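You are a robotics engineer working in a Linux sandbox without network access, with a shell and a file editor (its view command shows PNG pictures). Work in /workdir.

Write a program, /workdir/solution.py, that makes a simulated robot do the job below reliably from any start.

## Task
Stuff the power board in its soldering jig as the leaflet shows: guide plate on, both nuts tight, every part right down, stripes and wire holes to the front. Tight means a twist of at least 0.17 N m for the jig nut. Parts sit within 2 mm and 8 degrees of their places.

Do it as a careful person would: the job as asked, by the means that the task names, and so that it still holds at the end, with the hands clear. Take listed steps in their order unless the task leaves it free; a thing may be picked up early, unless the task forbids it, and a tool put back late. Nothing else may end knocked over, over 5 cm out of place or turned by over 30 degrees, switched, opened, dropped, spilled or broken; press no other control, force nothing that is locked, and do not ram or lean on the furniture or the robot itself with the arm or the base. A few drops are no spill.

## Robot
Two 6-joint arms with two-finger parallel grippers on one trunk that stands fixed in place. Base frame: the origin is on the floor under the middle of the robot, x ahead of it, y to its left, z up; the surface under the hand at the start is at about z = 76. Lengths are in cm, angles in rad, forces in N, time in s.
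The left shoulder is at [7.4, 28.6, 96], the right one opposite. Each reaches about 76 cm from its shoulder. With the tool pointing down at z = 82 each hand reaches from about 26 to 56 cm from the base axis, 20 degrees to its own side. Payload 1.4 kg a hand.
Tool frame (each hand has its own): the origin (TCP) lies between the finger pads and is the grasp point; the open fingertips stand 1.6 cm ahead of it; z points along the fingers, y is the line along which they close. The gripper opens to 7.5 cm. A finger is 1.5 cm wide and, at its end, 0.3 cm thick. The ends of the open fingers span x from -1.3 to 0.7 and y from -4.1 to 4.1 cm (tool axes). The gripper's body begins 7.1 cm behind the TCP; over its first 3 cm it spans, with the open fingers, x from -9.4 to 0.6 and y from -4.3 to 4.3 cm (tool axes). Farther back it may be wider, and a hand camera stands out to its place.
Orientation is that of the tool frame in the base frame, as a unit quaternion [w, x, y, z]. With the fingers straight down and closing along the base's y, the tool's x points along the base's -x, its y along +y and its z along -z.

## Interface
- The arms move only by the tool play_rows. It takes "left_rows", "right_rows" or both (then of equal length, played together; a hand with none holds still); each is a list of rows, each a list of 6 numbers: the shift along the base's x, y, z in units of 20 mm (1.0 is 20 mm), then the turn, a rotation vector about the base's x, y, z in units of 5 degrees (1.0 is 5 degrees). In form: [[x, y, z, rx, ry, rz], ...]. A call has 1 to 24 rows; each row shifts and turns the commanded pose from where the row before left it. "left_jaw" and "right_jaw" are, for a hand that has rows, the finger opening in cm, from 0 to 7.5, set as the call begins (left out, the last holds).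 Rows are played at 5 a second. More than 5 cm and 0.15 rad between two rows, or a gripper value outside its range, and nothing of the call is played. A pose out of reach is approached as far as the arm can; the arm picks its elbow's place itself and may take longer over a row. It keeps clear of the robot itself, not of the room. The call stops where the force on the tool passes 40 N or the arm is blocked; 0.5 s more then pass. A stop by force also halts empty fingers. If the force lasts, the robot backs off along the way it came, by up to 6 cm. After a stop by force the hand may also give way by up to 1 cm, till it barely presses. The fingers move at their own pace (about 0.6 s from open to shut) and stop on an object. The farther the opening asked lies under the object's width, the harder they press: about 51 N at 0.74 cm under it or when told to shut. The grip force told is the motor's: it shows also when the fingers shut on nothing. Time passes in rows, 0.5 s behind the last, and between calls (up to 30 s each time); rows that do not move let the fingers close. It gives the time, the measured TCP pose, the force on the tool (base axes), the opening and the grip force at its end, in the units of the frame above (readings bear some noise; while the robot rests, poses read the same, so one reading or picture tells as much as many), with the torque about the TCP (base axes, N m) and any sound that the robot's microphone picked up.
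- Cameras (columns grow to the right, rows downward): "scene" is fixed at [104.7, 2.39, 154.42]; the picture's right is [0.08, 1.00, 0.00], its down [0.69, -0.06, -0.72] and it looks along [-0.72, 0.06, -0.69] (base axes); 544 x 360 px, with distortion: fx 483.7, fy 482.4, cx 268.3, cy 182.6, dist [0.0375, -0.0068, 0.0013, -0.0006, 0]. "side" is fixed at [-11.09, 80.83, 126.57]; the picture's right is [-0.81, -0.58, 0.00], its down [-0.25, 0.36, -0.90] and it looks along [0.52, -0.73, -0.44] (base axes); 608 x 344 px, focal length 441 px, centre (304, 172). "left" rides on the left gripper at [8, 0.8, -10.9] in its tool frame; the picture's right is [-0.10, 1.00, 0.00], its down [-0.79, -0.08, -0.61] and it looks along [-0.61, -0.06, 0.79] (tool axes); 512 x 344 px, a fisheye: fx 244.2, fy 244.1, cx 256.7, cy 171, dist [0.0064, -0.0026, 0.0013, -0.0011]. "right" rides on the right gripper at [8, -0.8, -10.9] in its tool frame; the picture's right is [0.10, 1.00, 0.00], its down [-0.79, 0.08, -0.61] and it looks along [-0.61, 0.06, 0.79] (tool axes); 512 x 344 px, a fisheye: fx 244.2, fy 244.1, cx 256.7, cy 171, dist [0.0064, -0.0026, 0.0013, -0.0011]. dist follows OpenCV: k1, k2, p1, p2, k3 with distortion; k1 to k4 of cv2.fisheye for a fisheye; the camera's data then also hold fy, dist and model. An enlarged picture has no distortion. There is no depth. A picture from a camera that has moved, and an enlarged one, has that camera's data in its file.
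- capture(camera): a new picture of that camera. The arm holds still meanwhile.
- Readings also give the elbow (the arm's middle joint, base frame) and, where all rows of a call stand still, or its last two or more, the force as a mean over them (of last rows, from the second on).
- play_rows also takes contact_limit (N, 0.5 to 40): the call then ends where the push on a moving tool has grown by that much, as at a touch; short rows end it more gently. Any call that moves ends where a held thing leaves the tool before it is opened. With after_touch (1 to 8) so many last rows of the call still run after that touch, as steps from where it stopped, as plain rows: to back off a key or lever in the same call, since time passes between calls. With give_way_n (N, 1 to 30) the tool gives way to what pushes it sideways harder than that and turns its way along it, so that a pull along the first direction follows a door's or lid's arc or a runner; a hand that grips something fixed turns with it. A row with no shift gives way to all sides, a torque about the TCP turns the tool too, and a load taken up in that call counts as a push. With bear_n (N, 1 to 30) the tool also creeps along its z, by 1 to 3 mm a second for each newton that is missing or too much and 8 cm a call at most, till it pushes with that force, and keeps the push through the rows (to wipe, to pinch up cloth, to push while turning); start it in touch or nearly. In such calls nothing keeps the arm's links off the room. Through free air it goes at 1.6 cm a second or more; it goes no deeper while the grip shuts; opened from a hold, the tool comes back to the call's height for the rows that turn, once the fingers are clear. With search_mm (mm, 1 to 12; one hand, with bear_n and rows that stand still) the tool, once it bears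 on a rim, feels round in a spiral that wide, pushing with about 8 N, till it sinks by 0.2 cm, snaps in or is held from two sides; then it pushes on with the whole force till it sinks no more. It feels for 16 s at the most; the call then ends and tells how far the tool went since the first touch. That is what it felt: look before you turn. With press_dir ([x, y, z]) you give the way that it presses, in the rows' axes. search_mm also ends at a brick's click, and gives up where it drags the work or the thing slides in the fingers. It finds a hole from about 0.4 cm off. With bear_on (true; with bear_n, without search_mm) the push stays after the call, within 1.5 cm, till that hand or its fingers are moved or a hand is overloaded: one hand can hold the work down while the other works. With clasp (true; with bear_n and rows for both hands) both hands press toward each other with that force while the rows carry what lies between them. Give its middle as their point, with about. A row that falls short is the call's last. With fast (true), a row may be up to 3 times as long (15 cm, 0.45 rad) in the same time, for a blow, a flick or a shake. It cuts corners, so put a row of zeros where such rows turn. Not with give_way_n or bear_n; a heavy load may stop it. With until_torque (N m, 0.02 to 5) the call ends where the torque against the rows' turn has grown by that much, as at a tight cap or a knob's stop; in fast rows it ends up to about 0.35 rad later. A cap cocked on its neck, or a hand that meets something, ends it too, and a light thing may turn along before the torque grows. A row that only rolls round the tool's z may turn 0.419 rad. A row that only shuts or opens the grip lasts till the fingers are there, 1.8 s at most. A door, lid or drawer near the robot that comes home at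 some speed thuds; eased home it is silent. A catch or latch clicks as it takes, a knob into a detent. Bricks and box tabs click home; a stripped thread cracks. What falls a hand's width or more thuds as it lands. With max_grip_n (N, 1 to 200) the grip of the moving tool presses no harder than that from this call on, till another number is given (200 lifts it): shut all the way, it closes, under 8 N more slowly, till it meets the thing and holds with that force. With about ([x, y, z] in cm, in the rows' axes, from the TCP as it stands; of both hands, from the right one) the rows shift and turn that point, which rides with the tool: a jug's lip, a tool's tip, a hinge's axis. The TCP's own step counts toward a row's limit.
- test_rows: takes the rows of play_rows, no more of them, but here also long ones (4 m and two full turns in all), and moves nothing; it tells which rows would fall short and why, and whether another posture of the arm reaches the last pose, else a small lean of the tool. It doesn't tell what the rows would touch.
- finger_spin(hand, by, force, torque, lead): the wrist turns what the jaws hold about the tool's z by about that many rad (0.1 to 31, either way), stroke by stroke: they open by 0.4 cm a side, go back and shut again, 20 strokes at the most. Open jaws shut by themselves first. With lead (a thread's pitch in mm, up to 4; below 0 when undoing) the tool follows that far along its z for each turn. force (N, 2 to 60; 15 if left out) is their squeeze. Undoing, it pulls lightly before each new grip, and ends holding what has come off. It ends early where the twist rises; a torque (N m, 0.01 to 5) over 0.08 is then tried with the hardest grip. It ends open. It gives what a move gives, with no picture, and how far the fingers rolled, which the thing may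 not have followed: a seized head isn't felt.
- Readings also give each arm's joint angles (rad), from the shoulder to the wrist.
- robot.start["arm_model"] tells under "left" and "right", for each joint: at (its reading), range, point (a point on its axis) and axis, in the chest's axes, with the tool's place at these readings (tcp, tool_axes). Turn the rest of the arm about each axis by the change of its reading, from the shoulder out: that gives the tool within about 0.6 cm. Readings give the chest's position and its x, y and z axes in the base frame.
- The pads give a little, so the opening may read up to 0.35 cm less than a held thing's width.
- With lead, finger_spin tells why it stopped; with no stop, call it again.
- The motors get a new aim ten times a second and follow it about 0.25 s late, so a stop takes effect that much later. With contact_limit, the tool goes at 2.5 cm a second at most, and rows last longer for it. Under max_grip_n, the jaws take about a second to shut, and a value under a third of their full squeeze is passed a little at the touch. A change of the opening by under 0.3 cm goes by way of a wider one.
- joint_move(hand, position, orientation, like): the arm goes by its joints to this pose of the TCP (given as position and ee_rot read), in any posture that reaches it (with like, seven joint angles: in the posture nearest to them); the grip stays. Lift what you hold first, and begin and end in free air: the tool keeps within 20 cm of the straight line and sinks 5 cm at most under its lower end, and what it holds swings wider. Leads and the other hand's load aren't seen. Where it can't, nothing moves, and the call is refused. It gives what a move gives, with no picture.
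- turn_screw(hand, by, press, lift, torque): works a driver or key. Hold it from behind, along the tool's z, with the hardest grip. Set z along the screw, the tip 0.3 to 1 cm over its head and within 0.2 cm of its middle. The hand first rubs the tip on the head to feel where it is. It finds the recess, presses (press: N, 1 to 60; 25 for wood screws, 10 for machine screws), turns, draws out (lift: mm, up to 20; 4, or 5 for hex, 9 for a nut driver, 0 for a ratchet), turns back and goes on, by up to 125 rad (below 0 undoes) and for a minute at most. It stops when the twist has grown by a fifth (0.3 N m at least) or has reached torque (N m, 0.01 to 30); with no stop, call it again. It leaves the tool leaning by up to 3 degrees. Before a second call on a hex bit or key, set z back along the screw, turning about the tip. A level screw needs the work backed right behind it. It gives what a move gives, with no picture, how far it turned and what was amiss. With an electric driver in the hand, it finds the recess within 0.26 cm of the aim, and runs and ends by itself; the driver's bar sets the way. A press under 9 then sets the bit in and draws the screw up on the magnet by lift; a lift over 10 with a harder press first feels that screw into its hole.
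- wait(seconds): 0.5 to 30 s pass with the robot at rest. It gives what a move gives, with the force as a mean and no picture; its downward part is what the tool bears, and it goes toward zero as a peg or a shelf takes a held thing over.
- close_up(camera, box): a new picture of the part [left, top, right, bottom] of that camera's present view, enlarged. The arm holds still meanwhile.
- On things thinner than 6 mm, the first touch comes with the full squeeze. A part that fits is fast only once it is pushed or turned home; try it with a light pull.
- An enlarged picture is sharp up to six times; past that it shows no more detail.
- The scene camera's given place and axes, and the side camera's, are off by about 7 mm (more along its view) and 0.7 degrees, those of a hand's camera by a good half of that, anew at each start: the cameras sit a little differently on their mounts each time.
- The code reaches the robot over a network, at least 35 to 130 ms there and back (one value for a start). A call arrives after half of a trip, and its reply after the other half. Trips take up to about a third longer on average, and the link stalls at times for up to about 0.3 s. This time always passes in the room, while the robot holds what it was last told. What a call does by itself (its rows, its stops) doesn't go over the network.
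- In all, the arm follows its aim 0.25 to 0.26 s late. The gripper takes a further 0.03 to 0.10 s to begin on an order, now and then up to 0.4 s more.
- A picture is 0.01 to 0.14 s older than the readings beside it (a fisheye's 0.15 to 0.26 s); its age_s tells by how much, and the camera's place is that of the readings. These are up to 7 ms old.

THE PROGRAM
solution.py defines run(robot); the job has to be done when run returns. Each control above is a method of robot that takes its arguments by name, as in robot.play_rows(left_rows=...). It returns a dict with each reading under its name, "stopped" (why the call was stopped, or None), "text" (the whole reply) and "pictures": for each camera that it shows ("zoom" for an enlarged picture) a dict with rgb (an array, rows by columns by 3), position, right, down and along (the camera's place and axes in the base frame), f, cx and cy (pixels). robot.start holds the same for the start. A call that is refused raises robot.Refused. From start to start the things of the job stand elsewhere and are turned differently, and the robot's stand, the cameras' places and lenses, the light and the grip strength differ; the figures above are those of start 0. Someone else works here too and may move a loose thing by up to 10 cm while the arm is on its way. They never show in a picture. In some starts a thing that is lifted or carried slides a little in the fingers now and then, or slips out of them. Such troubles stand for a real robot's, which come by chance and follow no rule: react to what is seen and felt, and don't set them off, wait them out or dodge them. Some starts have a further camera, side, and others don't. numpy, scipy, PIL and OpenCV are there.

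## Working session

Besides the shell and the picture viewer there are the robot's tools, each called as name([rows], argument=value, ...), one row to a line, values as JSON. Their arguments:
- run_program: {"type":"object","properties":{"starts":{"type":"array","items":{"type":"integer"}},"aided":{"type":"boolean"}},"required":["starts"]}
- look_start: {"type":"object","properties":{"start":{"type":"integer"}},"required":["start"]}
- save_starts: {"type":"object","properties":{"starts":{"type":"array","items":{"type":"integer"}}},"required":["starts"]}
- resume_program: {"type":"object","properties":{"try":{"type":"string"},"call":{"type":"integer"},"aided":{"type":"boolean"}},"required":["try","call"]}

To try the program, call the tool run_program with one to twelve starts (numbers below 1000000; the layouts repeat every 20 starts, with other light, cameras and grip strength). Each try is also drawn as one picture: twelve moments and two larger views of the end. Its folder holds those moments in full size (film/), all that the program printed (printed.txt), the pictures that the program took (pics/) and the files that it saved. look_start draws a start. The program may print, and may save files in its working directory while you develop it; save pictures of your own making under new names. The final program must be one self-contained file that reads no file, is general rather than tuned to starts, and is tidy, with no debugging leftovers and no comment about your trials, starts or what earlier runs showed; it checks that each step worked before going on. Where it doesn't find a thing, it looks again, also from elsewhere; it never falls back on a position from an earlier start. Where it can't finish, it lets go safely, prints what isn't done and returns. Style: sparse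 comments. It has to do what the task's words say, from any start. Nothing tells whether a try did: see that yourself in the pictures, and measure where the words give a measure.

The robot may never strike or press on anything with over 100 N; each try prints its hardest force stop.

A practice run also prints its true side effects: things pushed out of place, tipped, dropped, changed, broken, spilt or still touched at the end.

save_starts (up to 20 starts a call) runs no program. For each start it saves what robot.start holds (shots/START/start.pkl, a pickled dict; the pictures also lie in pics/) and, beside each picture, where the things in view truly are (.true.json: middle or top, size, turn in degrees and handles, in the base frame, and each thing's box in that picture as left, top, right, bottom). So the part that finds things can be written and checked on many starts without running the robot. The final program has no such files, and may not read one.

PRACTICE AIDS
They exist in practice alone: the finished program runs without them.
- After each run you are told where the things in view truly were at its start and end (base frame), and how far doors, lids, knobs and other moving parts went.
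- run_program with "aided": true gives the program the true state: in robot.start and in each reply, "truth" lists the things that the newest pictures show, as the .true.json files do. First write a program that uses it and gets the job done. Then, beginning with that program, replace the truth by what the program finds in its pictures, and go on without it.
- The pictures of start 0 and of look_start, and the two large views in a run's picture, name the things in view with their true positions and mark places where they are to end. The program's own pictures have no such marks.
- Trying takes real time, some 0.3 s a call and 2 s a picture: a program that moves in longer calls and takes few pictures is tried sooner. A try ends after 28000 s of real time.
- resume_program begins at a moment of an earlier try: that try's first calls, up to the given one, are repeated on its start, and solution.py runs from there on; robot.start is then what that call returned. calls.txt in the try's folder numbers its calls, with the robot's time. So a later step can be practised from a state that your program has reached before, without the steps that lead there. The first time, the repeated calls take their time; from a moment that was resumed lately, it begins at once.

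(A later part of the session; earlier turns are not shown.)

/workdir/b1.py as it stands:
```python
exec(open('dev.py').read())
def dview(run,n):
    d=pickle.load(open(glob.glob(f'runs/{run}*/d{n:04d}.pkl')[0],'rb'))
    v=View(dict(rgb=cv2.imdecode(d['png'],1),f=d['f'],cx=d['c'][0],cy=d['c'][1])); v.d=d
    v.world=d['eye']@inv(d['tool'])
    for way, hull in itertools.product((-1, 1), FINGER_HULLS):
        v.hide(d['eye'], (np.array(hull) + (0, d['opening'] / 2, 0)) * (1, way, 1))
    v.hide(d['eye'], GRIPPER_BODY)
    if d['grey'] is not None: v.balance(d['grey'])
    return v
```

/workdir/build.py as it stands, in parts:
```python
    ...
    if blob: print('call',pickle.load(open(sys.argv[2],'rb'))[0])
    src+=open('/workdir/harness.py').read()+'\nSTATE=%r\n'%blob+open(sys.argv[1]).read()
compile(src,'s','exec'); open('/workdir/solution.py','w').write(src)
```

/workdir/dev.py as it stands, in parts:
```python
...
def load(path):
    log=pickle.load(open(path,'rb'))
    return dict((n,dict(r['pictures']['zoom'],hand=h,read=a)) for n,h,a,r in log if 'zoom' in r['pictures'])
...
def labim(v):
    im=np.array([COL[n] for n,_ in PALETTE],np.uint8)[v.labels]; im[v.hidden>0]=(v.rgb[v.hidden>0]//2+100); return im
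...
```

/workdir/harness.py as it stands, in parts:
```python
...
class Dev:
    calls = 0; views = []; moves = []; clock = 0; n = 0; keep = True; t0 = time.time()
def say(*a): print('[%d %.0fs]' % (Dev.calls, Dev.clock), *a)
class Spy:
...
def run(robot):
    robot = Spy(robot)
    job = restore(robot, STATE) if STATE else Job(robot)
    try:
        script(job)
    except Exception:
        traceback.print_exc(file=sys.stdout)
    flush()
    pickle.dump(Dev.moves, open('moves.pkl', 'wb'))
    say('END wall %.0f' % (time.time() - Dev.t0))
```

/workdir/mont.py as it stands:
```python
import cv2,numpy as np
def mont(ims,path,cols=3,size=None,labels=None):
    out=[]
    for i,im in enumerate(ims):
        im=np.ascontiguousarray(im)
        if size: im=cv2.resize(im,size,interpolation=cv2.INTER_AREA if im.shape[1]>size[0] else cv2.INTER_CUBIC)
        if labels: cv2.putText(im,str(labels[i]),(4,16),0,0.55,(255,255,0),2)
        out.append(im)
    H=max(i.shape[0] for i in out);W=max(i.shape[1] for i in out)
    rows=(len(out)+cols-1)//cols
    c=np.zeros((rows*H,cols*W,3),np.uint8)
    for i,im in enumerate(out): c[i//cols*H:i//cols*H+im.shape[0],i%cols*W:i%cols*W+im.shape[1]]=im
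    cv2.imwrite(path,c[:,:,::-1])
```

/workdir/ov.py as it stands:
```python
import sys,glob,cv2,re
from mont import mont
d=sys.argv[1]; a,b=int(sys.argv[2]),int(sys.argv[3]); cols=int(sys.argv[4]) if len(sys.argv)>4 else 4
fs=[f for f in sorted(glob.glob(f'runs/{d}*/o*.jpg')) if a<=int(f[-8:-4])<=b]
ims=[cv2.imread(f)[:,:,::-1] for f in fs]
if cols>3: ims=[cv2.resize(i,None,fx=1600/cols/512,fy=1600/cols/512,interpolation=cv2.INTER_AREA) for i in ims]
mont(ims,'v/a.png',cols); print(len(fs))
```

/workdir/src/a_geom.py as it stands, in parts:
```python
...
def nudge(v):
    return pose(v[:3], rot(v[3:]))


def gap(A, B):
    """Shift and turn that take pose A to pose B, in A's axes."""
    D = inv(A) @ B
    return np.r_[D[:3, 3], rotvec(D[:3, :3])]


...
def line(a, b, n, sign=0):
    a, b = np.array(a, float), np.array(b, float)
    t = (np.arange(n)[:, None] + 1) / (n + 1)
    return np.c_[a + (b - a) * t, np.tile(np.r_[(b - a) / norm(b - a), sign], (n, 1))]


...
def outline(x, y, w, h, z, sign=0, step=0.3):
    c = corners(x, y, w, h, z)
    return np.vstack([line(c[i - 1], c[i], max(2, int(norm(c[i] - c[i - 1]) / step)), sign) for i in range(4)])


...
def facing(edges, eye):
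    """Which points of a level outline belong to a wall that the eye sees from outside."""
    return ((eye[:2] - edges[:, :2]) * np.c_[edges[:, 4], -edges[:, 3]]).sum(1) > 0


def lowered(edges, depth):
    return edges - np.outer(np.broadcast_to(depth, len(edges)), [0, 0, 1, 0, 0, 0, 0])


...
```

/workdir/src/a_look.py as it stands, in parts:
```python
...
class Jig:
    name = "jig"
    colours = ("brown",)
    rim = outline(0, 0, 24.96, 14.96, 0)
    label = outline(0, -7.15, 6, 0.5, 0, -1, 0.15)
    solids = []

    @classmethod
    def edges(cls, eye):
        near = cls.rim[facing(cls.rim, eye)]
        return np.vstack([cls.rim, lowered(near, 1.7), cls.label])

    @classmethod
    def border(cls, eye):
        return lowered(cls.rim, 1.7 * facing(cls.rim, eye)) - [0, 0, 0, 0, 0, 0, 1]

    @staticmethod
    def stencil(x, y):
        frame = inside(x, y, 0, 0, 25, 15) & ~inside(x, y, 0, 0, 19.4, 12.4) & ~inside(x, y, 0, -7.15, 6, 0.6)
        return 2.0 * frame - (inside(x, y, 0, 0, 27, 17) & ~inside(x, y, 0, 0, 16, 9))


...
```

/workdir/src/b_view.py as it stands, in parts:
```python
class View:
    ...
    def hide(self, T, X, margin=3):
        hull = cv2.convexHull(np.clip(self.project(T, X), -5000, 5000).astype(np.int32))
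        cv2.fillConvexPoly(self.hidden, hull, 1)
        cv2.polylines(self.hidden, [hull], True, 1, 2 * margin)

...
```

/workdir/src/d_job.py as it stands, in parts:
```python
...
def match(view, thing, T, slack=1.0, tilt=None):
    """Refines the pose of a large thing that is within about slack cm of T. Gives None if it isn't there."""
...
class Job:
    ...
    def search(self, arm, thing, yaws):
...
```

run_program(starts=[0,1,2,3], aided=true)

```text
start 0: the program ran to its end; ended at 130 s after 97 calls; force stops 0; side effects: none; picture: runs/011_start0/film.png
truly, at the start (base frame, cm): bare power board middle [45.2, 30.5, 79.0], turned 0.0 degrees; guide plate middle [45.2, 45.5, 78.9], turned 0.0 degrees; transformer middle [52.4, -8.4, 78.8], turned -90.0 degrees; ring choke middle [52.4, -15.2, 78.9], turned -90.0 degrees; large capacitor middle [52.4, -21.6, 79.0], turned -90.0 degrees; large capacitor middle [52.4, -27.6, 79.0], turned -90.0 degrees; small capacitor middle [47.2, -21.6, 78.5], turned -90.0 degrees; small capacitor middle [47.2, -27.6, 78.5], turned -90.0 degrees; film capacitor middle [47.0, -8.4, 78.3], turned -90.0 degrees; film capacitor middle [47.0, -14.8, 78.3], turned -90.0 degrees; relay middle [42.2, -8.4, 78.3], turned -90.0 degrees; relay middle [42.2, -14.8, 78.3], turned -90.0 degrees; relay middle [42.2, -21.6, 78.3], turned -90.0 degrees; relay middle [42.2, -27.6, 78.3], turned -90.0 degrees; three-way terminal middle [37.6, -14.8, 78.3], turned -90.0 degrees; three-way terminal middle [37.6, -21.6, 78.3], turned -90.0 degrees
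truly, at the end (base frame, cm): bare power board middle [46.4, 10.0, 80.2], turned -90.0 degrees; guide plate middle [46.4, 10.0, 80.6], turned -90.0 degrees; transformer middle [52.4, -8.4, 78.8], turned -90.0 degrees; ring choke middle [52.4, -15.2, 78.9], turned -90.0 degrees; large capacitor middle [52.4, -21.6, 79.0], turned -90.0 degrees; large capacitor middle [52.4, -27.6, 79.0], turned -90.0 degrees; small capacitor middle [47.2, -21.6, 78.5], turned -90.0 degrees; small capacitor middle [47.2, -27.6, 78.5], turned -90.0 degrees; film capacitor middle [47.0, -8.4, 78.3], turned -90.0 degrees; film capacitor middle [47.0, -14.8, 78.3], turned -90.0 degrees; relay middle [42.2, -8.4, 78.3], turned -90.0 degrees; relay middle [42.2, -14.8, 78.3], turned -90.0 degrees; relay middle [42.2, -21.6, 78.3], turned -90.0 degrees; relay middle [42.2, -27.6, 78.3], turned -90.0 degrees; three-way terminal middle [37.6, -14.8, 78.3], turned -90.0 degrees; three-way terminal middle [37.6, -21.6, 78.3], turned -90.0 degrees
1, -4.  ]))
[61 73s] go ('left', array([45.36, 44.03, 80.15]), 'miss', array([ 0.05,  0.2 ,  0.  , -0.25,  0.38,  0.14]))
[64 76s] settle (True, 3, array([ 0.06,  0.04,  0.08, -0.15,  0.62, -0.19]))
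[65 78s] grip ((0,), 2.99, 51.2)
[66 80s] go ('left', array([45.26, 43.99, 87.06]), 'miss', array([ 0.42,  0.32,  0.54,  0.44, -1.  ,  0.01]))
[67 84s] go ('left', array([44.32,  9.75, 88.65]), 'miss', array([-0.06,  0.09,  0.24,  0.21, -0.49,  0.  ]))
[68 84s] is_at ('left', array([ 0.16, -0.13,  0.02]), array([ 0.44,  0.25, -3.53]))
[69 87s] go ('left', array([44.34,  9.7 , 85.29]), 'miss', array([ 0.26, -0.25,  0.47, -0.16, -0.44,  0.  ]))
[70 87s] is_at ('left', array([-0.07,  0.  , -0.04]), array([ 0.45,  0.23, -3.7 ]))
[71 88s] go ('left', array([44.33,  9.7 , 84.08]), 'miss', array([ 0.27, -0.23, -0.06, -0.35, -0.19, -0.17]))
[76 93s] settle (False, 5, array([-0.13,  0.32, -0.11,  0.51,  1.16,  0.29]))
[77 93s] is_at ('left', array([0.  , 0.11, 0.04]), array([ 0.46,  0.22, -3.73]))
[78 95s] go ('left', array([44.33,  9.7 , 84.08]), 'miss', array([ 0.25, -0.23,  0.26, -0.33, -0.55, -0.26]))
[79 96s] settle (True, 1, array([ 0.05,  0.05,  0.07,  0.04,  0.01, -0.15]))
[80 96s] is_at ('left', array([-0.07,  0.11, -0.03]), array([ 0.49,  0.21, -3.84]))
[81 98s] go ('left', array([44.34,  9.7 , 84.09]), 'miss', array([ 0.16, -0.13,  0.2 , -0.21, -0.15, -0.15]))
[86 103s] settle (False, 5, array([ 0.14,  0.05,  0.16, -0.07,  0.42,  0.31]))
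[87 103s] is_at ('left', array([-0.02,  0.07, -0.03]), array([ 0.48,  0.19, -3.6 ]))
[87 103s] CHECKPOINT hover wall 234
[87 103s] hover [ 0.09 -0.08  1.94  0.42  0.05 -0.06] [8.5, -3.2, -2.9]
[88 105s] go ('left', array([44.34,  9.7 , 83.19]), 'miss', array([ 0.01, -0.03, -0.3 ,  0.07,  0.19, -0.17]))
[88 105s] down [-0.03 -0.    1.51  0.19 -0.06  0.16] [0.6, 0.9, 2.7]
[90 124s] play_rows {'bear_n': 6, 'search_mm': 4} ['the left tool went since the first touch: [-0.02, 0.0, -0.04]']
[90 124s] search [ 0.11 -0.04 -0.19  0.87 -0.3  -0.06] [-1.5, 1.5, 6.4]
[92 125s] go ('left', array([44.34,  9.7 , 81.49]), 'miss', array([ 0.01, -0.09, -0.18, -0.06, -0.15,  0.18]))
[92 125s] down [-0.08 -0.02 -0.32 -0.15  0.06 -0.18] [-10.0, 3.8, 7.6]
[94 126s] go ('left', array([44.32,  9.79, 81.67]), 'miss', array([0., 0., 0., 0., 0., 0.]))
[95 128s] grip ((5.0,), 4.96, 0.1)
[96 130s] go ('left', array([44.23,  9.56, 86.29]), 'miss', array([ 0.53, -0.3 ,  2.02, -0.77, -1.8 ,  0.47]))
[97 130s] CHECKPOINT plate wall 416
[97 130s] END wall 416

start 1: the program ran to its end; ended at 105 s after 87 calls; force stops 0; side effects: none; picture: runs/011_start1/film.png
truly, at the start (base frame, cm): bare power board middle [45.2, 30.5, 79.0], turned 0.0 degrees; guide plate middle [45.2, 45.5, 78.9], turned 0.0 degrees; transformer middle [52.4, -8.4, 78.8], turned -90.0 degrees; ring choke middle [52.4, -15.2, 78.9], turned -90.0 degrees; large capacitor middle [52.4, -21.6, 79.0], turned -90.0 degrees; large capacitor middle [52.4, -27.6, 79.0], turned -90.0 degrees; small capacitor middle [47.2, -21.6, 78.5], turned -90.0 degrees; small capacitor middle [47.2, -27.6, 78.5], turned -90.0 degrees; film capacitor middle [47.0, -8.4, 78.3], turned -90.0 degrees; film capacitor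 middle [47.0, -14.8, 78.3], turned -90.0 degrees; relay middle [42.2, -8.4, 78.3], turned -90.0 degrees; relay middle [42.2, -14.8, 78.3], turned -90.0 degrees; relay middle [42.2, -21.6, 78.3], turned -90.0 degrees; relay middle [42.2, -27.6, 78.3], turned -90.0 degrees; three-way terminal middle [37.6, -14.8, 78.3], turned -90.0 degrees; three-way terminal middle [37.6, -21.6, 78.3], turned -90.0 degrees
truly, at the end (base frame, cm): bare power board middle [46.4, 10.0, 80.2], turned -90.0 degrees; guide plate middle [46.4, 9.9, 80.6], turned -90.0 degrees; transformer middle [52.4, -8.4, 78.8], turned -90.0 degrees; ring choke middle [52.4, -15.2, 78.9], turned -90.0 degrees; large capacitor middle [52.4, -21.6, 79.0], turned -90.0 degrees; large capacitor middle [52.4, -27.6, 79.0], turned -90.0 degrees; small capacitor middle [47.2, -21.6, 78.5], turned -90.0 degrees; small capacitor middle [47.2, -27.6, 78.5], turned -90.0 degrees; film capacitor middle [47.0, -8.4, 78.3], turned -90.0 degrees; film capacitor middle [47.0, -14.8, 78.3], turned -90.0 degrees; relay middle [42.2, -8.4, 78.3], turned -90.0 degrees; relay middle [42.2, -14.8, 78.3], turned -90.0 degrees; relay middle [42.2, -21.6, 78.3], turned -90.0 degrees; relay middle [42.2, -27.6, 78.3], turned -90.0 degrees; three-way terminal middle [37.6, -14.8, 78.3], turned -90.0 degrees; three-way terminal middle [37.6, -21.6, 78.3], turned -90.0 degrees
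[64 78s] go ('left', array([45.02, 42.95, 82.23]), 'miss', array([ 0.08,  0.16, -0.44, -0.66, -0.17,  0.05]))
[65 78s] is_at ('left', array([-0.  , -0.07, -0.08]), array([-0.98, -2.17,  3.27]))
[66 80s] go ('left', array([45.06, 42.86, 80.02]), 'miss', array([-0.03,  0.04, -0.01, -0.07,  0.09, -0.15]))
[66 80s] settle (True, 0, array([-0.03,  0.04, -0.01, -0.07,  0.09, -0.15]))
[67 82s] grip ((0,), 2.92, 57.6)
[68 84s] go ('left', array([45.09, 42.8 , 87.01]), 'miss', array([ 0.23,  0.02,  0.6 ,  0.42, -0.72,  0.09]))
[69 88s] go ('left', array([44.49, 10.25, 88.73]), 'miss', array([ 0.1 ,  0.44,  0.01,  0.47, -0.39,  0.35]))
[70 88s] is_at ('left', array([ 0.09,  0.07, -0.05]), array([-0.12, -1.93,  3.22]))
[71 90s] go ('left', array([44.38, 10.29, 85.44]), 'miss', array([-0.31,  0.1 ,  0.02,  0.07,  0.45,  0.51]))
[72 90s] is_at ('left', array([-0.13, -0.1 , -0.01]), array([-0.11, -1.97,  3.06]))
[73 92s] go ('left', array([44.38, 10.29, 84.24]), 'miss', array([-0.03, -0.06, -0.03, -0.12,  0.24, -0.24]))
[74 93s] settle (True, 1, array([-0.02, -0.01, -0.05,  0.22,  0.14, -0.01]))
[75 93s] is_at ('left', array([-0.05, -0.  ,  0.03]), array([-0.08, -1.99,  3.04]))
[76 94s] go ('left', array([44.38, 10.29, 84.24]), 'miss', array([ 0.01, -0.03, -0.08, -0.15,  0.14,  0.11]))
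[76 94s] settle (True, 0, array([ 0.01, -0.03, -0.09, -0.15,  0.14,  0.11]))
[77 94s] is_at ('left', array([0.05, 0.04, 0.04]), array([-0.07, -2.03,  3.24]))
[78 96s] go ('left', array([44.38, 10.29, 84.24]), 'miss', array([ 0.04, -0.01, -0.06, -0.01, -0.05, -0.09]))
[78 96s] settle (True, 0, array([ 0.04, -0.02, -0.05, -0.01, -0.05, -0.09]))
[79 96s] is_at ('left', array([0.14, 0.14, 0.03]), array([-0.05, -2.06,  3.35]))
[79 96s] CHECKPOINT hover wall 186
[79 96s] hover [-0.11  0.05  2.15 -0.01  0.01  0.19] [-1.0, 0.5, 1.1]
[80 98s] go ('left', array([44.38, 10.29, 83.34]), 'miss', array([-0.08,  0.02, -0.18,  0.23, -0.12, -0.19]))
[80 98s] down [ 0.03  0.08  1.37 -0.12 -0.23  0.19] [-0.1, 0.5, 1.4]
[82 100s] go ('left', array([44.38, 10.29, 81.64]), 'miss', array([-0.11, -0.04, -0.48,  0.1 ,  0.22, -0.19]))
[82 100s] down [-0.04  0.12 -0.01  0.22 -0.1   0.19] [0.3, -0.6, 2.2]
[84 102s] go ('left', array([44.49, 10.33, 82.12]), 'miss', array([-0.02, -0.04,  0.01, -0.12,  0.11, -0.  ]))
[85 103s] grip ((5.0,), 5.04, 0.0)
[86 105s] go ('left', array([44.44, 10.38, 86.85]), 'miss', array([-0.28,  0.05, -0.34,  0.1 ,  0.35, -0.  ]))
[87 105s] CHECKPOINT plate wall 218
[87 105s] END wall 218

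start 2: the program ran to its end; ended at 115 s after 89 calls; force stops 0; side effects: none; picture: runs/011_start2/film.png
truly, at the start (base frame, cm): bare power board middle [45.2, 30.5, 79.0], turned 0.0 degrees; guide plate middle [45.2, 45.5, 78.9], turned 0.0 degrees; transformer middle [52.4, -8.4, 78.8], turned -90.0 degrees; ring choke middle [52.4, -15.2, 78.9], turned -90.0 degrees; large capacitor middle [52.4, -21.6, 79.0], turned -90.0 degrees; large capacitor middle [52.4, -27.6, 79.0], turned -90.0 degrees; small capacitor middle [47.2, -21.6, 78.5], turned -90.0 degrees; small capacitor middle [47.2, -27.6, 78.5], turned -90.0 degrees; film capacitor middle [47.0, -8.4, 78.3], turned -90.0 degrees; film capacitor middle [47.0, -14.8, 78.3], turned -90.0 degrees; relay middle [42.2, -8.4, 78.3], turned -90.0 degrees; relay middle [42.2, -14.8, 78.3], turned -90.0 degrees; relay middle [42.2, -21.6, 78.3], turned -90.0 degrees; relay middle [42.2, -27.6, 78.3], turned -90.0 degrees; three-way terminal middle [37.6, -14.8, 78.3], turned -90.0 degrees; three-way terminal middle [37.6, -21.6, 78.3], turned -90.0 degrees
truly, at the end (base frame, cm): bare power board middle [46.4, 9.4, 80.5], turned -90.0 degrees; guide plate middle [45.4, 10.0, 82.7], turned -93.0 degrees; transformer middle [52.4, -8.4, 78.8], turned -90.0 degrees; ring choke middle [52.4, -15.2, 78.9], turned -90.0 degrees; large capacitor middle [52.4, -21.6, 79.0], turned -90.0 degrees; large capacitor middle [52.4, -27.6, 79.0], turned -90.0 degrees; small capacitor middle [47.2, -21.6, 78.5], turned -90.0 degrees; small capacitor middle [47.2, -27.6, 78.5], turned -90.0 degrees; film capacitor middle [47.0, -8.4, 78.3], turned -90.0 degrees; film capacitor middle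 [47.0, -14.8, 78.3], turned -90.0 degrees; relay middle [42.2, -8.4, 78.3], turned -90.0 degrees; relay middle [42.2, -14.8, 78.3], turned -90.0 degrees; relay middle [42.2, -21.6, 78.3], turned -90.0 degrees; relay middle [42.2, -27.6, 78.3], turned -90.0 degrees; three-way terminal middle [37.6, -14.8, 78.3], turned -90.0 degrees; three-way terminal middle [37.6, -21.6, 78.3], turned -90.0 degrees
s_at ('left', array([ 0.  ,  0.1 , -0.02]), array([-0.94, -0.75, -4.88]))
[64 71s] go ('left', array([45.51, 43.8 , 82.38]), 'miss', array([-0.01,  0.39, -0.37, -0.08,  0.29,  0.11]))
[65 71s] is_at ('left', array([ 0.  ,  0.1 , -0.02]), array([-1.12, -0.62, -4.88]))
[66 73s] go ('left', array([45.49, 43.95, 80.18]), 'miss', array([-0.01,  0.16,  0.  ,  0.11, -0.26, -0.04]))
[68 75s] settle (True, 2, array([ 0.07, -0.05,  0.05,  0.02, -0.17, -0.2 ]))
[69 76s] grip ((0,), 2.96, 51.2)
[70 78s] go ('left', array([45.44, 44.02, 87.12]), 'miss', array([-0.16,  0.01,  0.43,  0.07, -0.25,  0.  ]))
[71 82s] go ('left', array([44.38,  9.85, 88.66]), 'miss', array([-0.12,  0.07,  0.  ,  0.24, -0.38, -0.19]))
[72 82s] is_at ('left', array([ 0.26, -0.01, -1.07]), array([ 1.03,  0.3 , -4.21]))
[73 84s] go ('left', array([44.38,  9.79, 85.32]), 'miss', array([ 0.03, -0.17,  0.14, -0.23, -0.4 ,  0.12]))
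[74 84s] is_at ('left', array([ 0.05,  0.02, -0.79]), array([ 1.04,  0.29, -4.19]))
[75 86s] go ('left', array([44.38,  9.79, 84.12]), 'miss', array([-0.12, -0.05, -0.43,  0.27,  0.53, -0.12]))
[76 87s] settle (True, 1, array([-0.05, -0.03, -0.02,  0.14,  0.2 , -0.12]))
[77 87s] is_at ('left', array([ 0.11,  0.03, -0.55]), array([ 1.06,  0.27, -4.39]))
[78 88s] go ('left', array([44.38,  9.79, 84.12]), 'miss', array([-0.02, -0.04, -0.03,  0.02,  0.2 , -0.16]))
[78 88s] settle (True, 0, array([-0.03, -0.05, -0.03,  0.02,  0.2 , -0.16]))
[79 88s] is_at ('left', array([ 0.11,  0.02, -0.53]), array([ 1.08,  0.27, -4.39]))
[79 88s] CHECKPOINT hover wall 176
[79 88s] hover [-0.04  0.03  2.16  0.21  0.    0.16] [0.4, -0.3, 1.4]
[80 90s] go ('left', array([44.38,  9.79, 83.22]), 'miss', array([-0.13, -0.04, -0.65,  0.12,  0.32,  0.07]))
[80 90s] down [-0.04  0.15  1.86  0.32 -0.11 -0.07] [4.6, -1.7, 4.7]
[82 108s] play_rows {'bear_n': 6, 'search_mm': 4} ['the left tool went since the first touch: [-0.02, -0.04, -0.1]']
[82 108s] search [-0.11  0.22  1.78  1.66 -1.06 -0.54] [-10.2, 3.5, 3.9]
[84 110s] go ('left', array([44.38,  9.79, 81.52]), 'miss', array([-0.19,  0.1 , -2.11,  0.35,  0.31,  0.65]))
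[84 110s] down [ 0.13  0.21  1.62  0.31 -0.34 -0.65] [-9.3, 5.3, 15.0]
[86 111s] go ('left', array([44.57,  9.69, 83.63]), 'miss', array([-0.02, -0.02, -0.1 , -0.01, -0.12,  0.11]))
[87 113s] grip ((5.0,), 4.96, 0.1)
[88 114s] go ('left', array([43.79, 10.09, 87.45]), 'miss', array([ 0.79, -0.54,  2.01, -1.76, -2.89, -0.14]))
[89 114s] CHECKPOINT plate wall 284
[89 114s] END wall 284

start 3: the program ran to its end; ended at 120 s after 94 calls; force stops 0; side effects: none; picture: runs/011_start3/film.png
truly, at the start (base frame, cm): bare power board middle [45.2, 30.5, 79.0], turned 0.0 degrees; guide plate middle [45.2, 45.5, 78.9], turned 0.0 degrees; transformer middle [52.4, -8.4, 78.8], turned -90.0 degrees; ring choke middle [52.4, -15.2, 78.9], turned -90.0 degrees; large capacitor middle [52.4, -21.6, 79.0], turned -90.0 degrees; large capacitor middle [52.4, -27.6, 79.0], turned -90.0 degrees; small capacitor middle [47.2, -21.6, 78.5], turned -90.0 degrees; small capacitor middle [47.2, -27.6, 78.5], turned -90.0 degrees; film capacitor middle [47.0, -8.4, 78.3], turned -90.0 degrees; film capacitor middle [47.0, -14.8, 78.3], turned -90.0 degrees; relay middle [42.2, -8.4, 78.3], turned -90.0 degrees; relay middle [42.2, -14.8, 78.3], turned -90.0 degrees; relay middle [42.2, -21.6, 78.3], turned -90.0 degrees; relay middle [42.2, -27.6, 78.3], turned -90.0 degrees; three-way terminal middle [37.6, -14.8, 78.3], turned -90.0 degrees; three-way terminal middle [37.6, -21.6, 78.3], turned -90.0 degrees
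truly, at the end (base frame, cm): bare power board middle [46.4, 10.0, 80.2], turned -90.0 degrees; guide plate middle [46.4, 10.0, 80.6], turned -90.0 degrees; transformer middle [52.4, -8.4, 78.8], turned -90.0 degrees; ring choke middle [52.4, -15.2, 78.9], turned -90.0 degrees; large capacitor middle [52.4, -21.6, 79.0], turned -90.0 degrees; large capacitor middle [52.4, -27.6, 79.0], turned -90.0 degrees; small capacitor middle [47.2, -21.6, 78.5], turned -90.0 degrees; small capacitor middle [47.2, -27.6, 78.5], turned -90.0 degrees; film capacitor middle [47.0, -8.4, 78.3], turned -90.0 degrees; film capacitor middle [47.0, -14.8, 78.3], turned -90.0 degrees; relay middle [42.2, -8.4, 78.3], turned -90.0 degrees; relay middle [42.2, -14.8, 78.3], turned -90.0 degrees; relay middle [42.2, -21.6, 78.3], turned -90.0 degrees; relay middle [42.2, -27.6, 78.3], turned -90.0 degrees; three-way terminal middle [37.6, -14.8, 78.3], turned -90.0 degrees; three-way terminal middle [37.6, -21.6, 78.3], turned -90.0 degrees
0, array([-0.06,  0.05, -0.11, -0.08,  0.29,  0.07]))
[62 75s] grip ((0,), 2.94, 51.6)
[63 77s] go ('left', array([44.82, 44.  , 87.19]), 'miss', array([ 0.31,  0.13,  0.45,  0.33, -0.81, -0.06]))
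[64 81s] go ('left', array([44.36,  9.12, 88.8 ]), 'miss', array([ 0.02, -0.17,  0.22,  0.33, -0.63, -0.25]))
[65 81s] is_at ('left', array([ 0.23, -0.11, -0.  ]), array([-2.68,  3.05,  2.48]))
[66 83s] go ('left', array([44.28,  9.2 , 85.72]), 'miss', array([-0.07, -0.53,  0.38, -0.28, -0.4 , -0.09]))
[67 83s] is_at ('left', array([-0.08,  0.02, -0.22]), array([-2.69,  3.05,  2.43]))
[68 85s] go ('left', array([44.28,  9.2 , 84.52]), 'miss', array([ 0.14,  0.03, -0.1 , -0.07,  0.13, -0.15]))
[71 88s] settle (True, 3, array([-0.03,  0.01, -0.15,  0.05,  0.49,  0.2 ]))
[72 88s] is_at ('left', array([ 0.03, -0.06, -0.14]), array([-2.7 ,  3.05,  2.25]))
[73 90s] go ('left', array([44.28,  9.2 , 84.51]), 'miss', array([ 0.26, -0.1 ,  0.14, -0.27, -0.37,  0.03]))
[78 95s] settle (False, 5, array([-0.01,  0.06, -0.19,  0.07,  0.9 ,  0.02]))
[79 95s] is_at ('left', array([ 0.05,  0.02, -0.09]), array([-2.72,  3.04,  2.28]))
[80 96s] go ('left', array([44.28,  9.2 , 84.51]), 'miss', array([ 0.26, -0.1 , -0.1 , -0.14, -0.26,  0.  ]))
[83 99s] settle (True, 3, array([ 0.02,  0.02, -0.11, -0.14,  0.2 ,  0.11]))
[84 99s] is_at ('left', array([ 0.03,  0.06, -0.08]), array([-2.74,  3.03,  2.35]))
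[84 99s] CHECKPOINT hover wall 198
[84 99s] hover [-0.03 -0.03  2.22  0.21  0.13 -0.04] [0.6, -0.2, 0.8]
[85 102s] go ('left', array([44.27,  9.19, 83.62]), 'miss', array([ 0.2 , -0.06, -0.42,  0.11,  0.1 , -0.07]))
[85 102s] down [-0.06 -0.2   1.63  0.1  -0.1   0.07] [2.2, -0.8, 4.4]
[87 113s] play_rows {'bear_n': 6, 'search_mm': 4} ['the left tool went since the first touch: [0.25, -0.12, -1.69]', 'stopped in row 3 (left hand): it sank and bears again, or is held from two sides; the commanded pose is now the measured one']
[87 113s] search [-0.15  0.04 -0.12 -1.49 -0.06  0.06] [-0.5, 0.0, 1.5]
[89 115s] go ('left', array([44.27,  9.19, 81.92]), 'miss', array([ 0.01, -0.02, -0.52,  0.11, -0.01, -0.07]))
[89 115s] down [-0.02 -0.01  0.02 -0.01 -0.11  0.07] [10.4, -5.0, 2.5]
[91 116s] go ('left', array([44.26,  9.22, 82.44]), 'miss', array([ 0.01,  0.  , -0.01, -0.  , -0.  ,  0.  ]))
[92 118s] grip ((5.0,), 5.04, 0.0)
[93 119s] go ('left', array([44.24,  9.24, 87.26]), 'miss', array([ 0.19, -0.13,  0.35, -0.22, -0.57,  0.01]))
[94 119s] CHECKPOINT plate wall 321
[94 119s] END wall 321
```

```bash
cd /workdir && cat > cl.py <<'E'
import sys,re,glob
f=glob.glob('runs/'+sys.argv[1]+'/log.txt') or glob.glob('runs/'+sys.argv[1]+'/printed.txt')
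a,b=int(sys.argv[2]),int(sys.argv[3]); pat=sys.argv[4] if len(sys.argv)>4 else ''
n=0
for l in open(f[0]):
    m=re.match(r'\[(\d+) ',l)
    if m: n=int(m[1])
    if a<=n<=b and re.search(pat,l): print(re.sub(r' +',' ',re.sub(r"array|[(),']",'',l)).replace('[ ','[').rstrip()[:220])
E
python cl.py 011_start2 28 62; grep -h "board" runs/011_start[013]/printed.txt | grep -v jig\'; python - <<'E'
s=open('/workdir/harness.py').read()
s=s.replace("def say(*a): print('[%d %.0fs]' % (Dev.calls, Dev.clock), *a)","def say(*a): print('[%d %.0fs]' % (Dev.calls, Dev.clock), *a, file=open('log.txt', 'a'))\ndef tell(*a): say(*a); print('[%d %.0fs]' % (Dev.calls, Dev.clock), *a)")
s=s.replace("say('END wall","tell('END wall")
open('/workdir/harness.py','w').write(s)
E
python ov.py 011_start2 40 62 4
```

```text
[29 29s] go left [30. 26. 94.] miss [-0.05 -0.03 -0.25 0.05 0.25 -0.27]
[30 29s] is_at left [0. 0.1 -0.02] [-1.37 -0.88 -4.88]
[30 29s] {jig: [46.33 9.75 79.41 -0. -0. -91.07] foam: [45.98 -18.51 76.91 -0. -0. -90.67] board: [46.01 30.5 77.59 0. -0. -1.04] guide plate: [45.76 45.35 77.79 -0. -0. -1.22]}
[30 29s] CHECKPOINT survey wall 58
[31 34s] go left [46.03 31.7 85.29] miss [0.13 0.13 0.03 -0.3 0.14 1.03]
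[32 34s] is_at left [0. 0.1 -0.02] [-1.03 -0.21 -4.88]
[33 36s] go left [45.51 32.23 82.48] miss [0.06 -0.04 0.16 -0.03 0.11 -0.32]
[34 36s] is_at left [0. 0.1 -0.02] [-0.75 0.03 -4.88]
[35 37s] go left [45.55 32.16 80.27] miss [-0.06 0. -0.12 0.34 -0.2 -0.1 ]
[35 37s] settle True 0 [-0.06 0. -0.12 0.34 -0.2 -0.1 ]
[36 39s] grip 0 3.29 51.6
[37 41s] go left [45.63 32.14 87.38] miss [-0.12 0.02 0.23 -0.09 -0.24 -0.01]
[38 44s] go left [47.7 9.67 87.57] miss [-0.07 0.15 -0.05 0.55 -0.5 -0.35]
[39 44s] is_at left [-0.11 0.1 0.1 ] [-0.3 -1.07 -4.41]
[40 47s] go left [47.73 9.73 84.24] miss [-0.2 -0.14 -0.39 0.04 0.65 0.11]
[41 47s] is_at left [-0.26 -0.19 0.13] [-0.34 -0.94 -5.14]
[42 49s] go left [47.73 9.73 83.04] miss [-0.11 0.04 -0.46 0.42 0.32 0.07]
[43 50s] settle True 1 [0.06 0. 0.03 0.05 -0.23 0.05]
[44 50s] is_at left [-0.16 0.09 -0.04] [-0.39 -0.83 -5.21]
[45 51s] go left [47.73 9.72 83.04] miss [-0.28 0.06 -0.46 0.38 0.37 -0.22]
[47 53s] settle True 2 [0.01 0.02 0.01 -0.13 -0.41 -0.02]
[48 53s] is_at left [-0.09 0.31 -0.14] [-0.47 -0.67 -4.62]
[49 54s] go left [47.73 9.73 83.04] miss [-0.18 -0.11 0.25 -0.06 -0.17 -0.27]
[50 55s] settle True 1 [0.06 0.05 0.14 -0.09 -0.28 0.07]
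[52 57s] go left [47.72 9.72 82.03] miss [0.36 0.28 -0.1 0.94 -0.82 0.38]
[52 57s] board [0.33 -0.1 0.2 1.69 -0.96 -0.36]
[54 58s] go left [46.65 9.74 81.87] miss [-0.7 0.33 -0.5 1.49 1.15 0.28]
[54 58s] board [0.39 -0.04 0.41 3.17 -1.46 -0.26]
[56 60s] go left [47.1 9.73 81.17] miss [-0.44 0.41 -0.79 1.42 1.29 0.15]
[56 60s] board [0.47 0.01 0.05 0.31 -1.39 -0.16]
[58 62s] go left [47.55 9.72 81.9 ] miss [-0.11 0.13 -0.3 0.48 0.45 0.35]
[59 63s] grip 5.5 5.52 0.0
[60 65s] go left [47.68 9.61 87.29] miss [-0.21 0. -0.02 0.36 0.56 0.13]
[61 65s] board in jig [-0.6 -0.03 -0.11 0.01 -1.43 -0.29]
[61 65s] is_at left [-0.2 0.17 -0.28] [1.01 0.33 -4.59]
[61 65s] CHECKPOINT board wall 140
[62 69s] go left [45.72 43.35 85.09] miss [0.01 -0.09 -0.44 -0.49 -0. -0.16]
[47 56s] board [-0.08  0.01  0.13  1.88  0.35  0.14]
[49 58s] board [ 0.08 -0.09  0.32  3.23 -0.59 -0.02]
[51 60s] board [-0.15 -0.05 -0.11 -0.08 -0.18  0.11]
[56 65s] board in jig [ 0.03  0.03 -0.37 -0.03  0.02  0.15]
[56 65s] CHECKPOINT board wall 137
[52 63s] board [0.02 0.24 0.26 2.27 0.06 0.31]
[54 65s] board [ 0.25 -0.19  0.35  3.08 -0.13 -0.27]
[56 67s] board [ 0.12 -0.08 -0.07  0.1   0.15 -0.16]
[61 72s] board in jig [ 0.05  0.04 -0.38 -0.08  0.05 -0.01]
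[61 72s] CHECKPOINT board wall 142
[47 57s] board [ 0.01  0.32  0.15  2.49  0.13 -0.04]
[49 58s] board [ 0.33 -0.06  0.45  3.41 -0.49  0.06]
[51 60s] board [ 0.05 -0.11 -0.22 -0.15  0.08 -0.4 ]
[56 65s] board in jig [ 0.01 -0.   -0.36 -0.1  -0.    0.22]
[56 65s] CHECKPOINT board wall 133
8
```

View /workdir/v/a.png

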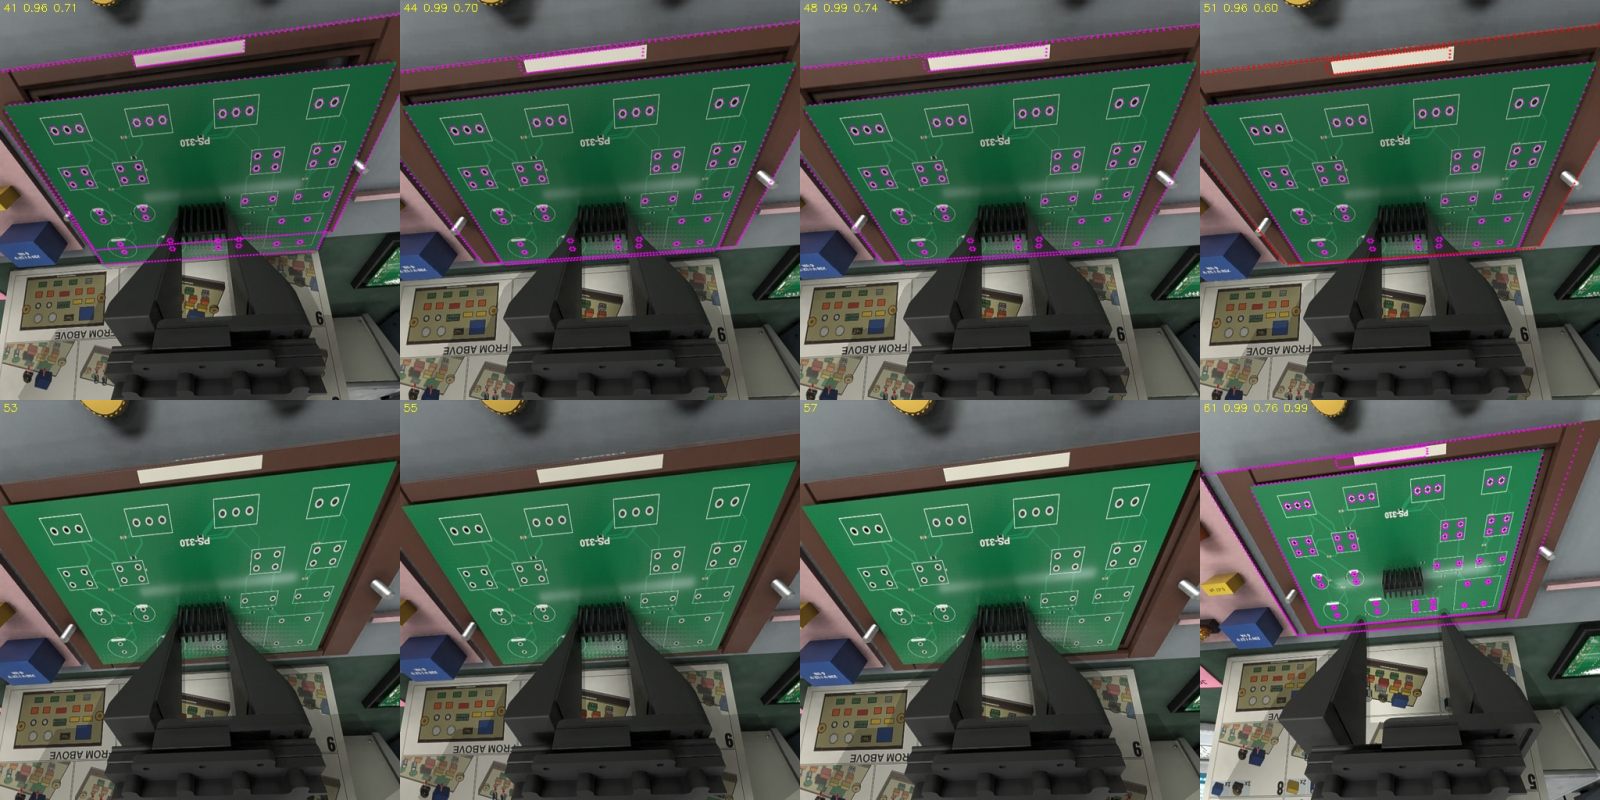

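```bash
cd /workdir && cat > b2.py <<'E'
exec(open('b1.py').read())
ims=[]
for r,n in (('011_start2',41),('011_start2',61),('011_start2',72),('011_start0',68),('011_start1',70),('011_start3',65)):
    v=dview(r,n); ims+= [v.rgb[:330],labim(v)[:330]]
mont(ims,'v/a.png',4,size=(400,258))
E
python b2.py
```

```text
(no output)
```

View /workdir/v/a.png

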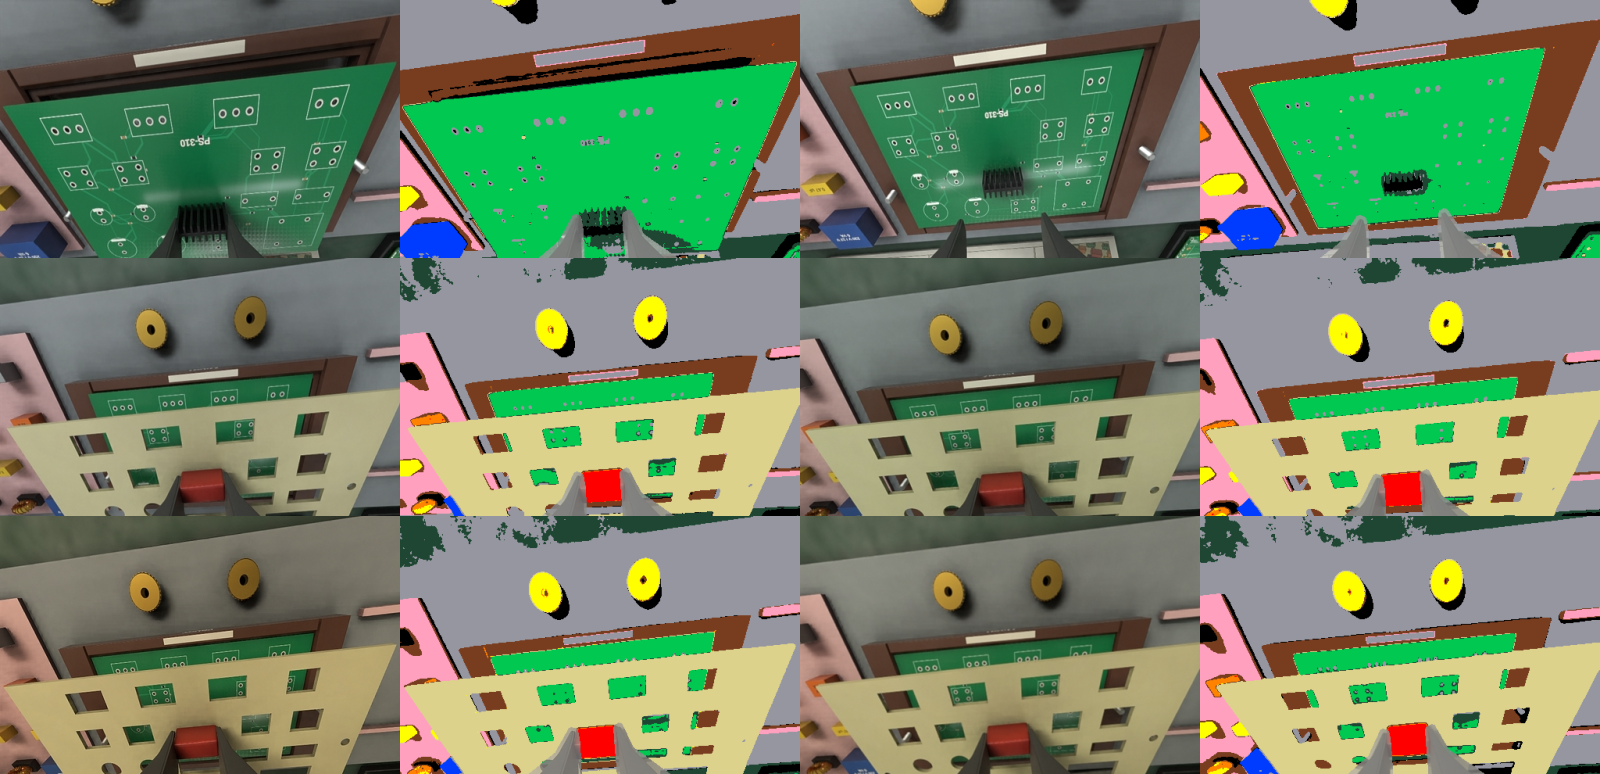

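```bash
cd /workdir && python - <<'E'
s=open('src/a_look.py').read()
s=s.replace('''    label = outline(0, -7.15, 6, 0.5, 0, -1, 0.15)
''','''    label = np.vstack([outline(0, -7.15, 6, 0.5, 0, -1, 0.2), line((3, -7.3, 0), (3, -7, 0), 14, -1),
                       line((-3, -7, 0), (-3, -7.3, 0), 14, -1)])
''')
s=s.replace('''        return lowered(cls.rim, 1.7 * facing(cls.rim, eye)) - [0, 0, 0, 0, 0, 0, 1]
''','''        foot = lowered(cls.rim, 1.7 * facing(cls.rim, eye)) - [0, 0, 0, 0, 0, 0, 1]
        return np.vstack([foot[::2], cls.label[-28:] * [1, 1, 1, 1, 1, 1, -1]])
''')
open('src/a_look.py','w').write(s)
E
cat > b2.py <<'E'
exec(open('b1.py').read())
np.set_printoptions(precision=2)
rng=np.random.default_rng(0); ims=[]
for r in range(4):
  run=f'011_start{r}'; st=pickle.load(open(f'runs/{run}/cp_survey.pkl','rb'))[1]; J=st['where']['Jig']
  for f in sorted(glob.glob(f'runs/{run}/d0*.pkl')):
    n=int(f[-8:-4]); d=pickle.load(open(f,'rb'))
    if n<35 or len(d['marks'])!=2: continue
    v=dview(run,n); P=d['marks'][0][0]; thing=Board if d['opening']>3.1 else Plate
    v.hide(P,thing.rim[:,:3],4); v.hide(P,thing.solids[0])
    out=[]
    for k in range(6):
        T=match(v,Jig,v.world@J@nudge(np.r_[rng.normal(0,0.25,3),0,0,rng.normal(0,.01)]),0.6,0.001)
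        if T is not None: out.append(gap(T,P)*[1,1,1,57,57,57]); TT=T
    print(r,n,thing.name[:5],len(out),v.points,np.median(out,0),np.ptp(out,axis=0),(gap(d['marks'][1][0],P))[:3])
E
python b2.py
```

```text
0 42 board 6 195 [0.17 0.13 5.56 2.07 0.19 0.32] [0. 0. 0. 0. 0. 0.] [0.16 0.13 5.54]
0 44 board 6 233 [-0.02  0.28  1.98  2.33  0.29 -0.8 ] [0. 0. 0. 0. 0. 0.] [-0.21  0.29  1.78]
0 46 board 4 93 [ 0.16  0.47  1.03  2.24  0.06 -0.1 ] [0. 0. 0. 0. 0. 0.] [0.   0.48 0.9 ]
0 68 guide 5 245 [ 0.04  0.22  6.81 -0.44 -0.22  0.39] [0. 0. 0. 0. 0. 0.] [0.08 0.21 6.83]
0 70 guide 5 229 [-0.38 -0.51  3.16 -0.43  0.12 -0.17] [0.   0.   0.   0.   0.   0.01] [-0.38 -0.51  3.16]
0 77 guide 6 231 [ 0.2   0.21  2.68  1.25 -0.51 -0.29] [0. 0. 0. 0. 0. 0.] [0.2  0.21 2.69]
0 80 guide 6 230 [ 0.06 -0.11  2.36  0.06 -0.02  0.04] [0. 0. 0. 0. 0. 0.] [ 0.06 -0.12  2.37]
0 87 guide 6 229 [ 0.09 -0.08  2.34  0.41  0.04 -0.07] [0.   0.   0.   0.   0.   0.01] [ 0.09 -0.08  2.34]
1 42 board 6 195 [-0.16  0.14  5.59  1.97 -0.54  0.32] [0. 0. 0. 0. 0. 0.] [-0.1   0.14  5.56]
1 44 board 3 211 [-0.24  0.48  2.    2.46 -0.   -0.41] [0.16 0.01 0.18 0.04 0.12 0.01] [-0.21  0.48  2.  ]
1 51 board 6 231 [ 0.04  0.26  0.96  2.6  -0.31 -0.41] [0. 0. 0. 0. 0. 0.] [0.06 0.26 0.95]
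1 70 guide 6 235 [ 0.5   0.22  6.8  -0.36 -0.46  0.08] [0.   0.   0.   0.   0.   0.01] [0.5  0.21 6.8 ]
1 72 guide 6 236 [ 0.28  0.11  3.74  0.46 -0.11 -0.65] [0.   0.   0.   0.   0.   0.01] [0.29 0.1  3.73]
1 75 guide 6 240 [-0.1   0.11  2.61  0.13 -0.18  0.02] [0. 0. 0. 0. 0. 0.] [-0.11  0.11  2.6 ]
1 77 guide 6 239 [-0.09  0.1   2.61  0.16  0.11  0.1 ] [0. 0. 0. 0. 0. 0.] [-0.08  0.1   2.59]
1 79 guide 5 237 [-0.11  0.05  2.56 -0.02  0.01  0.2 ] [0. 0. 0. 0. 0. 0.] [-0.11  0.05  2.55]
2 39 board 6 196 [ 0.27  0.2   5.51  1.97 -0.15  0.56] [0. 0. 0. 0. 0. 0.] [0.24 0.2  5.48]
2 41 board 3 183 [ 0.17  0.37  2.41  2.96  0.07 -0.83] [0. 0. 0. 0. 0. 0.] [0.13 0.37 2.39]
2 44 board 5 230 [-0.12  0.31  0.75  2.16  0.04  0.16] [0. 0. 0. 0. 0. 0.] [-0.28  0.33  0.59]
2 48 board 6 242 [0.01 0.33 0.86 1.87 0.34 0.63] [0. 0. 0. 0. 0. 0.] [-0.19  0.34  0.68]
2 51 board 5 219 [0.22 0.23 0.72 2.19 0.22 0.22] [0. 0. 0. 0. 0. 0.] [0.02 0.25 0.55]
2 72 guide 4 217 [ 0.41  0.54  6.71 -0.06 -0.11  0.57] [0.06 0.06 0.48 0.03 0.05 0.19] [0.16 0.59 6.24]
2 74 guide 6 234 [ 0.   -0.36  4.49 -0.35  0.2  -0.1 ] [0.   0.   0.02 0.   0.   0.  ] [-0.2  -0.26  3.82]
2 77 guide 6 231 [ 0.11  0.02  3.35  0.21 -0.14 -0.07] [0.   0.   0.01 0.   0.   0.  ] [-0.04  0.11  2.76]
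2 79 guide 6 228 [ 0.09 -0.06  3.14  0.23 -0.02  0.14] [0.   0.01 0.03 0.   0.   0.  ] [-0.04  0.03  2.56]
3 42 board 5 142 [ 0.31  0.16  5.46  1.88 -0.29  0.44] [0. 0. 0. 0. 0. 0.] [0.32 0.16 5.54]
3 44 board 4 134 [-0.02 -0.06  1.89  1.97  0.01 -1.25] [0. 0. 0. 0. 0. 0.] [ 0.   -0.06  1.89]
numpy/_core/fromnumeric.py:3860: RuntimeWarning: Mean of empty slice.
  return _methods._mean(a, axis=axis, dtype=dtype,
numpy/_core/_methods.py:144: RuntimeWarning: invalid value encountered in scalar divide
  ret = ret.dtype.type(ret / rcount)
Traceback (most recent call last):
  File "/workdir/b2.py", line 15, in <module>
    print(r,n,thing.name[:5],len(out),v.points,np.median(out,0),np.ptp(out,axis=0),(gap(d['marks'][1][0],P))[:3])
                                                                ~~~~~~^^^^^^^^^^^^
ValueError: zero-size array to reduction operation maximum which has no identity
```

```bash
cd /workdir && python cl.py 011_start3 40 56 ; python ov.py 011_start3 42 47 3; python - <<'E'
exec(open('b1.py').read())
a=cv2.imread('v/a.png')[:,:,::-1]
b=np.hstack([labim(dview('011_start3',n)) for n in (42,44,46)])
cv2.imwrite('v/a.png',np.vstack([a[:330],b[:330]])[:,:,::-1])
E
```

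```text
[40 47s] go left [44.86 31.71 87.4 ] miss [-0.08 -0.02 0.18 -0.08 -0.08 -0. ]
[41 50s] go left [47.82 9.18 87.46] miss [0.09 0.08 -0.22 0.41 -0.43 -0.22]
[42 50s] is_at left [0.02 -0.1 -0.05] [-2.51 2.76 2.52]
[43 53s] go left [47.87 9.08 84.11] miss [0.15 -0.22 0.09 -0.2 -0.38 0.35]
[44 53s] is_at left [-0.16 -0.35 -0.08] [-2.59 2.89 1.64]
[45 54s] go left [47.87 9.07 82.9 ] miss [0.02 0.03 -0.15 -0.07 0.15 -0.02]
[45 54s] settle True 0 [0.01 0.03 -0.15 -0.07 0.15 -0.02]
[46 54s] is_at left [-0.12 -0.3 -0.26] [-2.59 3. 1.44]
[47 57s] go left [47.86 9.07 81.9 ] miss [-0.03 0.02 -0.07 -0.13 0. 0.04]
[47 57s] board [0.01 0.32 0.15 2.49 0.13 -0.04]
[49 58s] go left [46.79 9.11 81.73] miss [-0.66 0.33 -0.55 0.54 1.41 -0.05]
[49 58s] board [0.33 -0.06 0.45 3.41 -0.49 0.06]
[51 60s] go left [47.23 9.09 81.03] miss [-0.35 0.07 -0.51 -0.05 0.85 0.4 ]
[51 60s] board [0.05 -0.11 -0.22 -0.15 0.08 -0.4 ]
[53 62s] go left [47.69 9.08 81.76] miss [0.03 0.04 -0.06 -0.07 0.08 0.17]
[54 63s] grip 5.5 5.56 0.0
[55 65s] go left [47.53 9.04 86.87] miss [0.15 -0.11 0.35 -0.23 -0.57 -0.11]
[56 65s] board in jig [0.01 -0. -0.36 -0.1 -0. 0.22]
[56 65s] is_at left [-0.13 -0.26 -0.16] [-2.68 3.11 1.73]
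[56 65s] CHECKPOINT board wall 133
3
```

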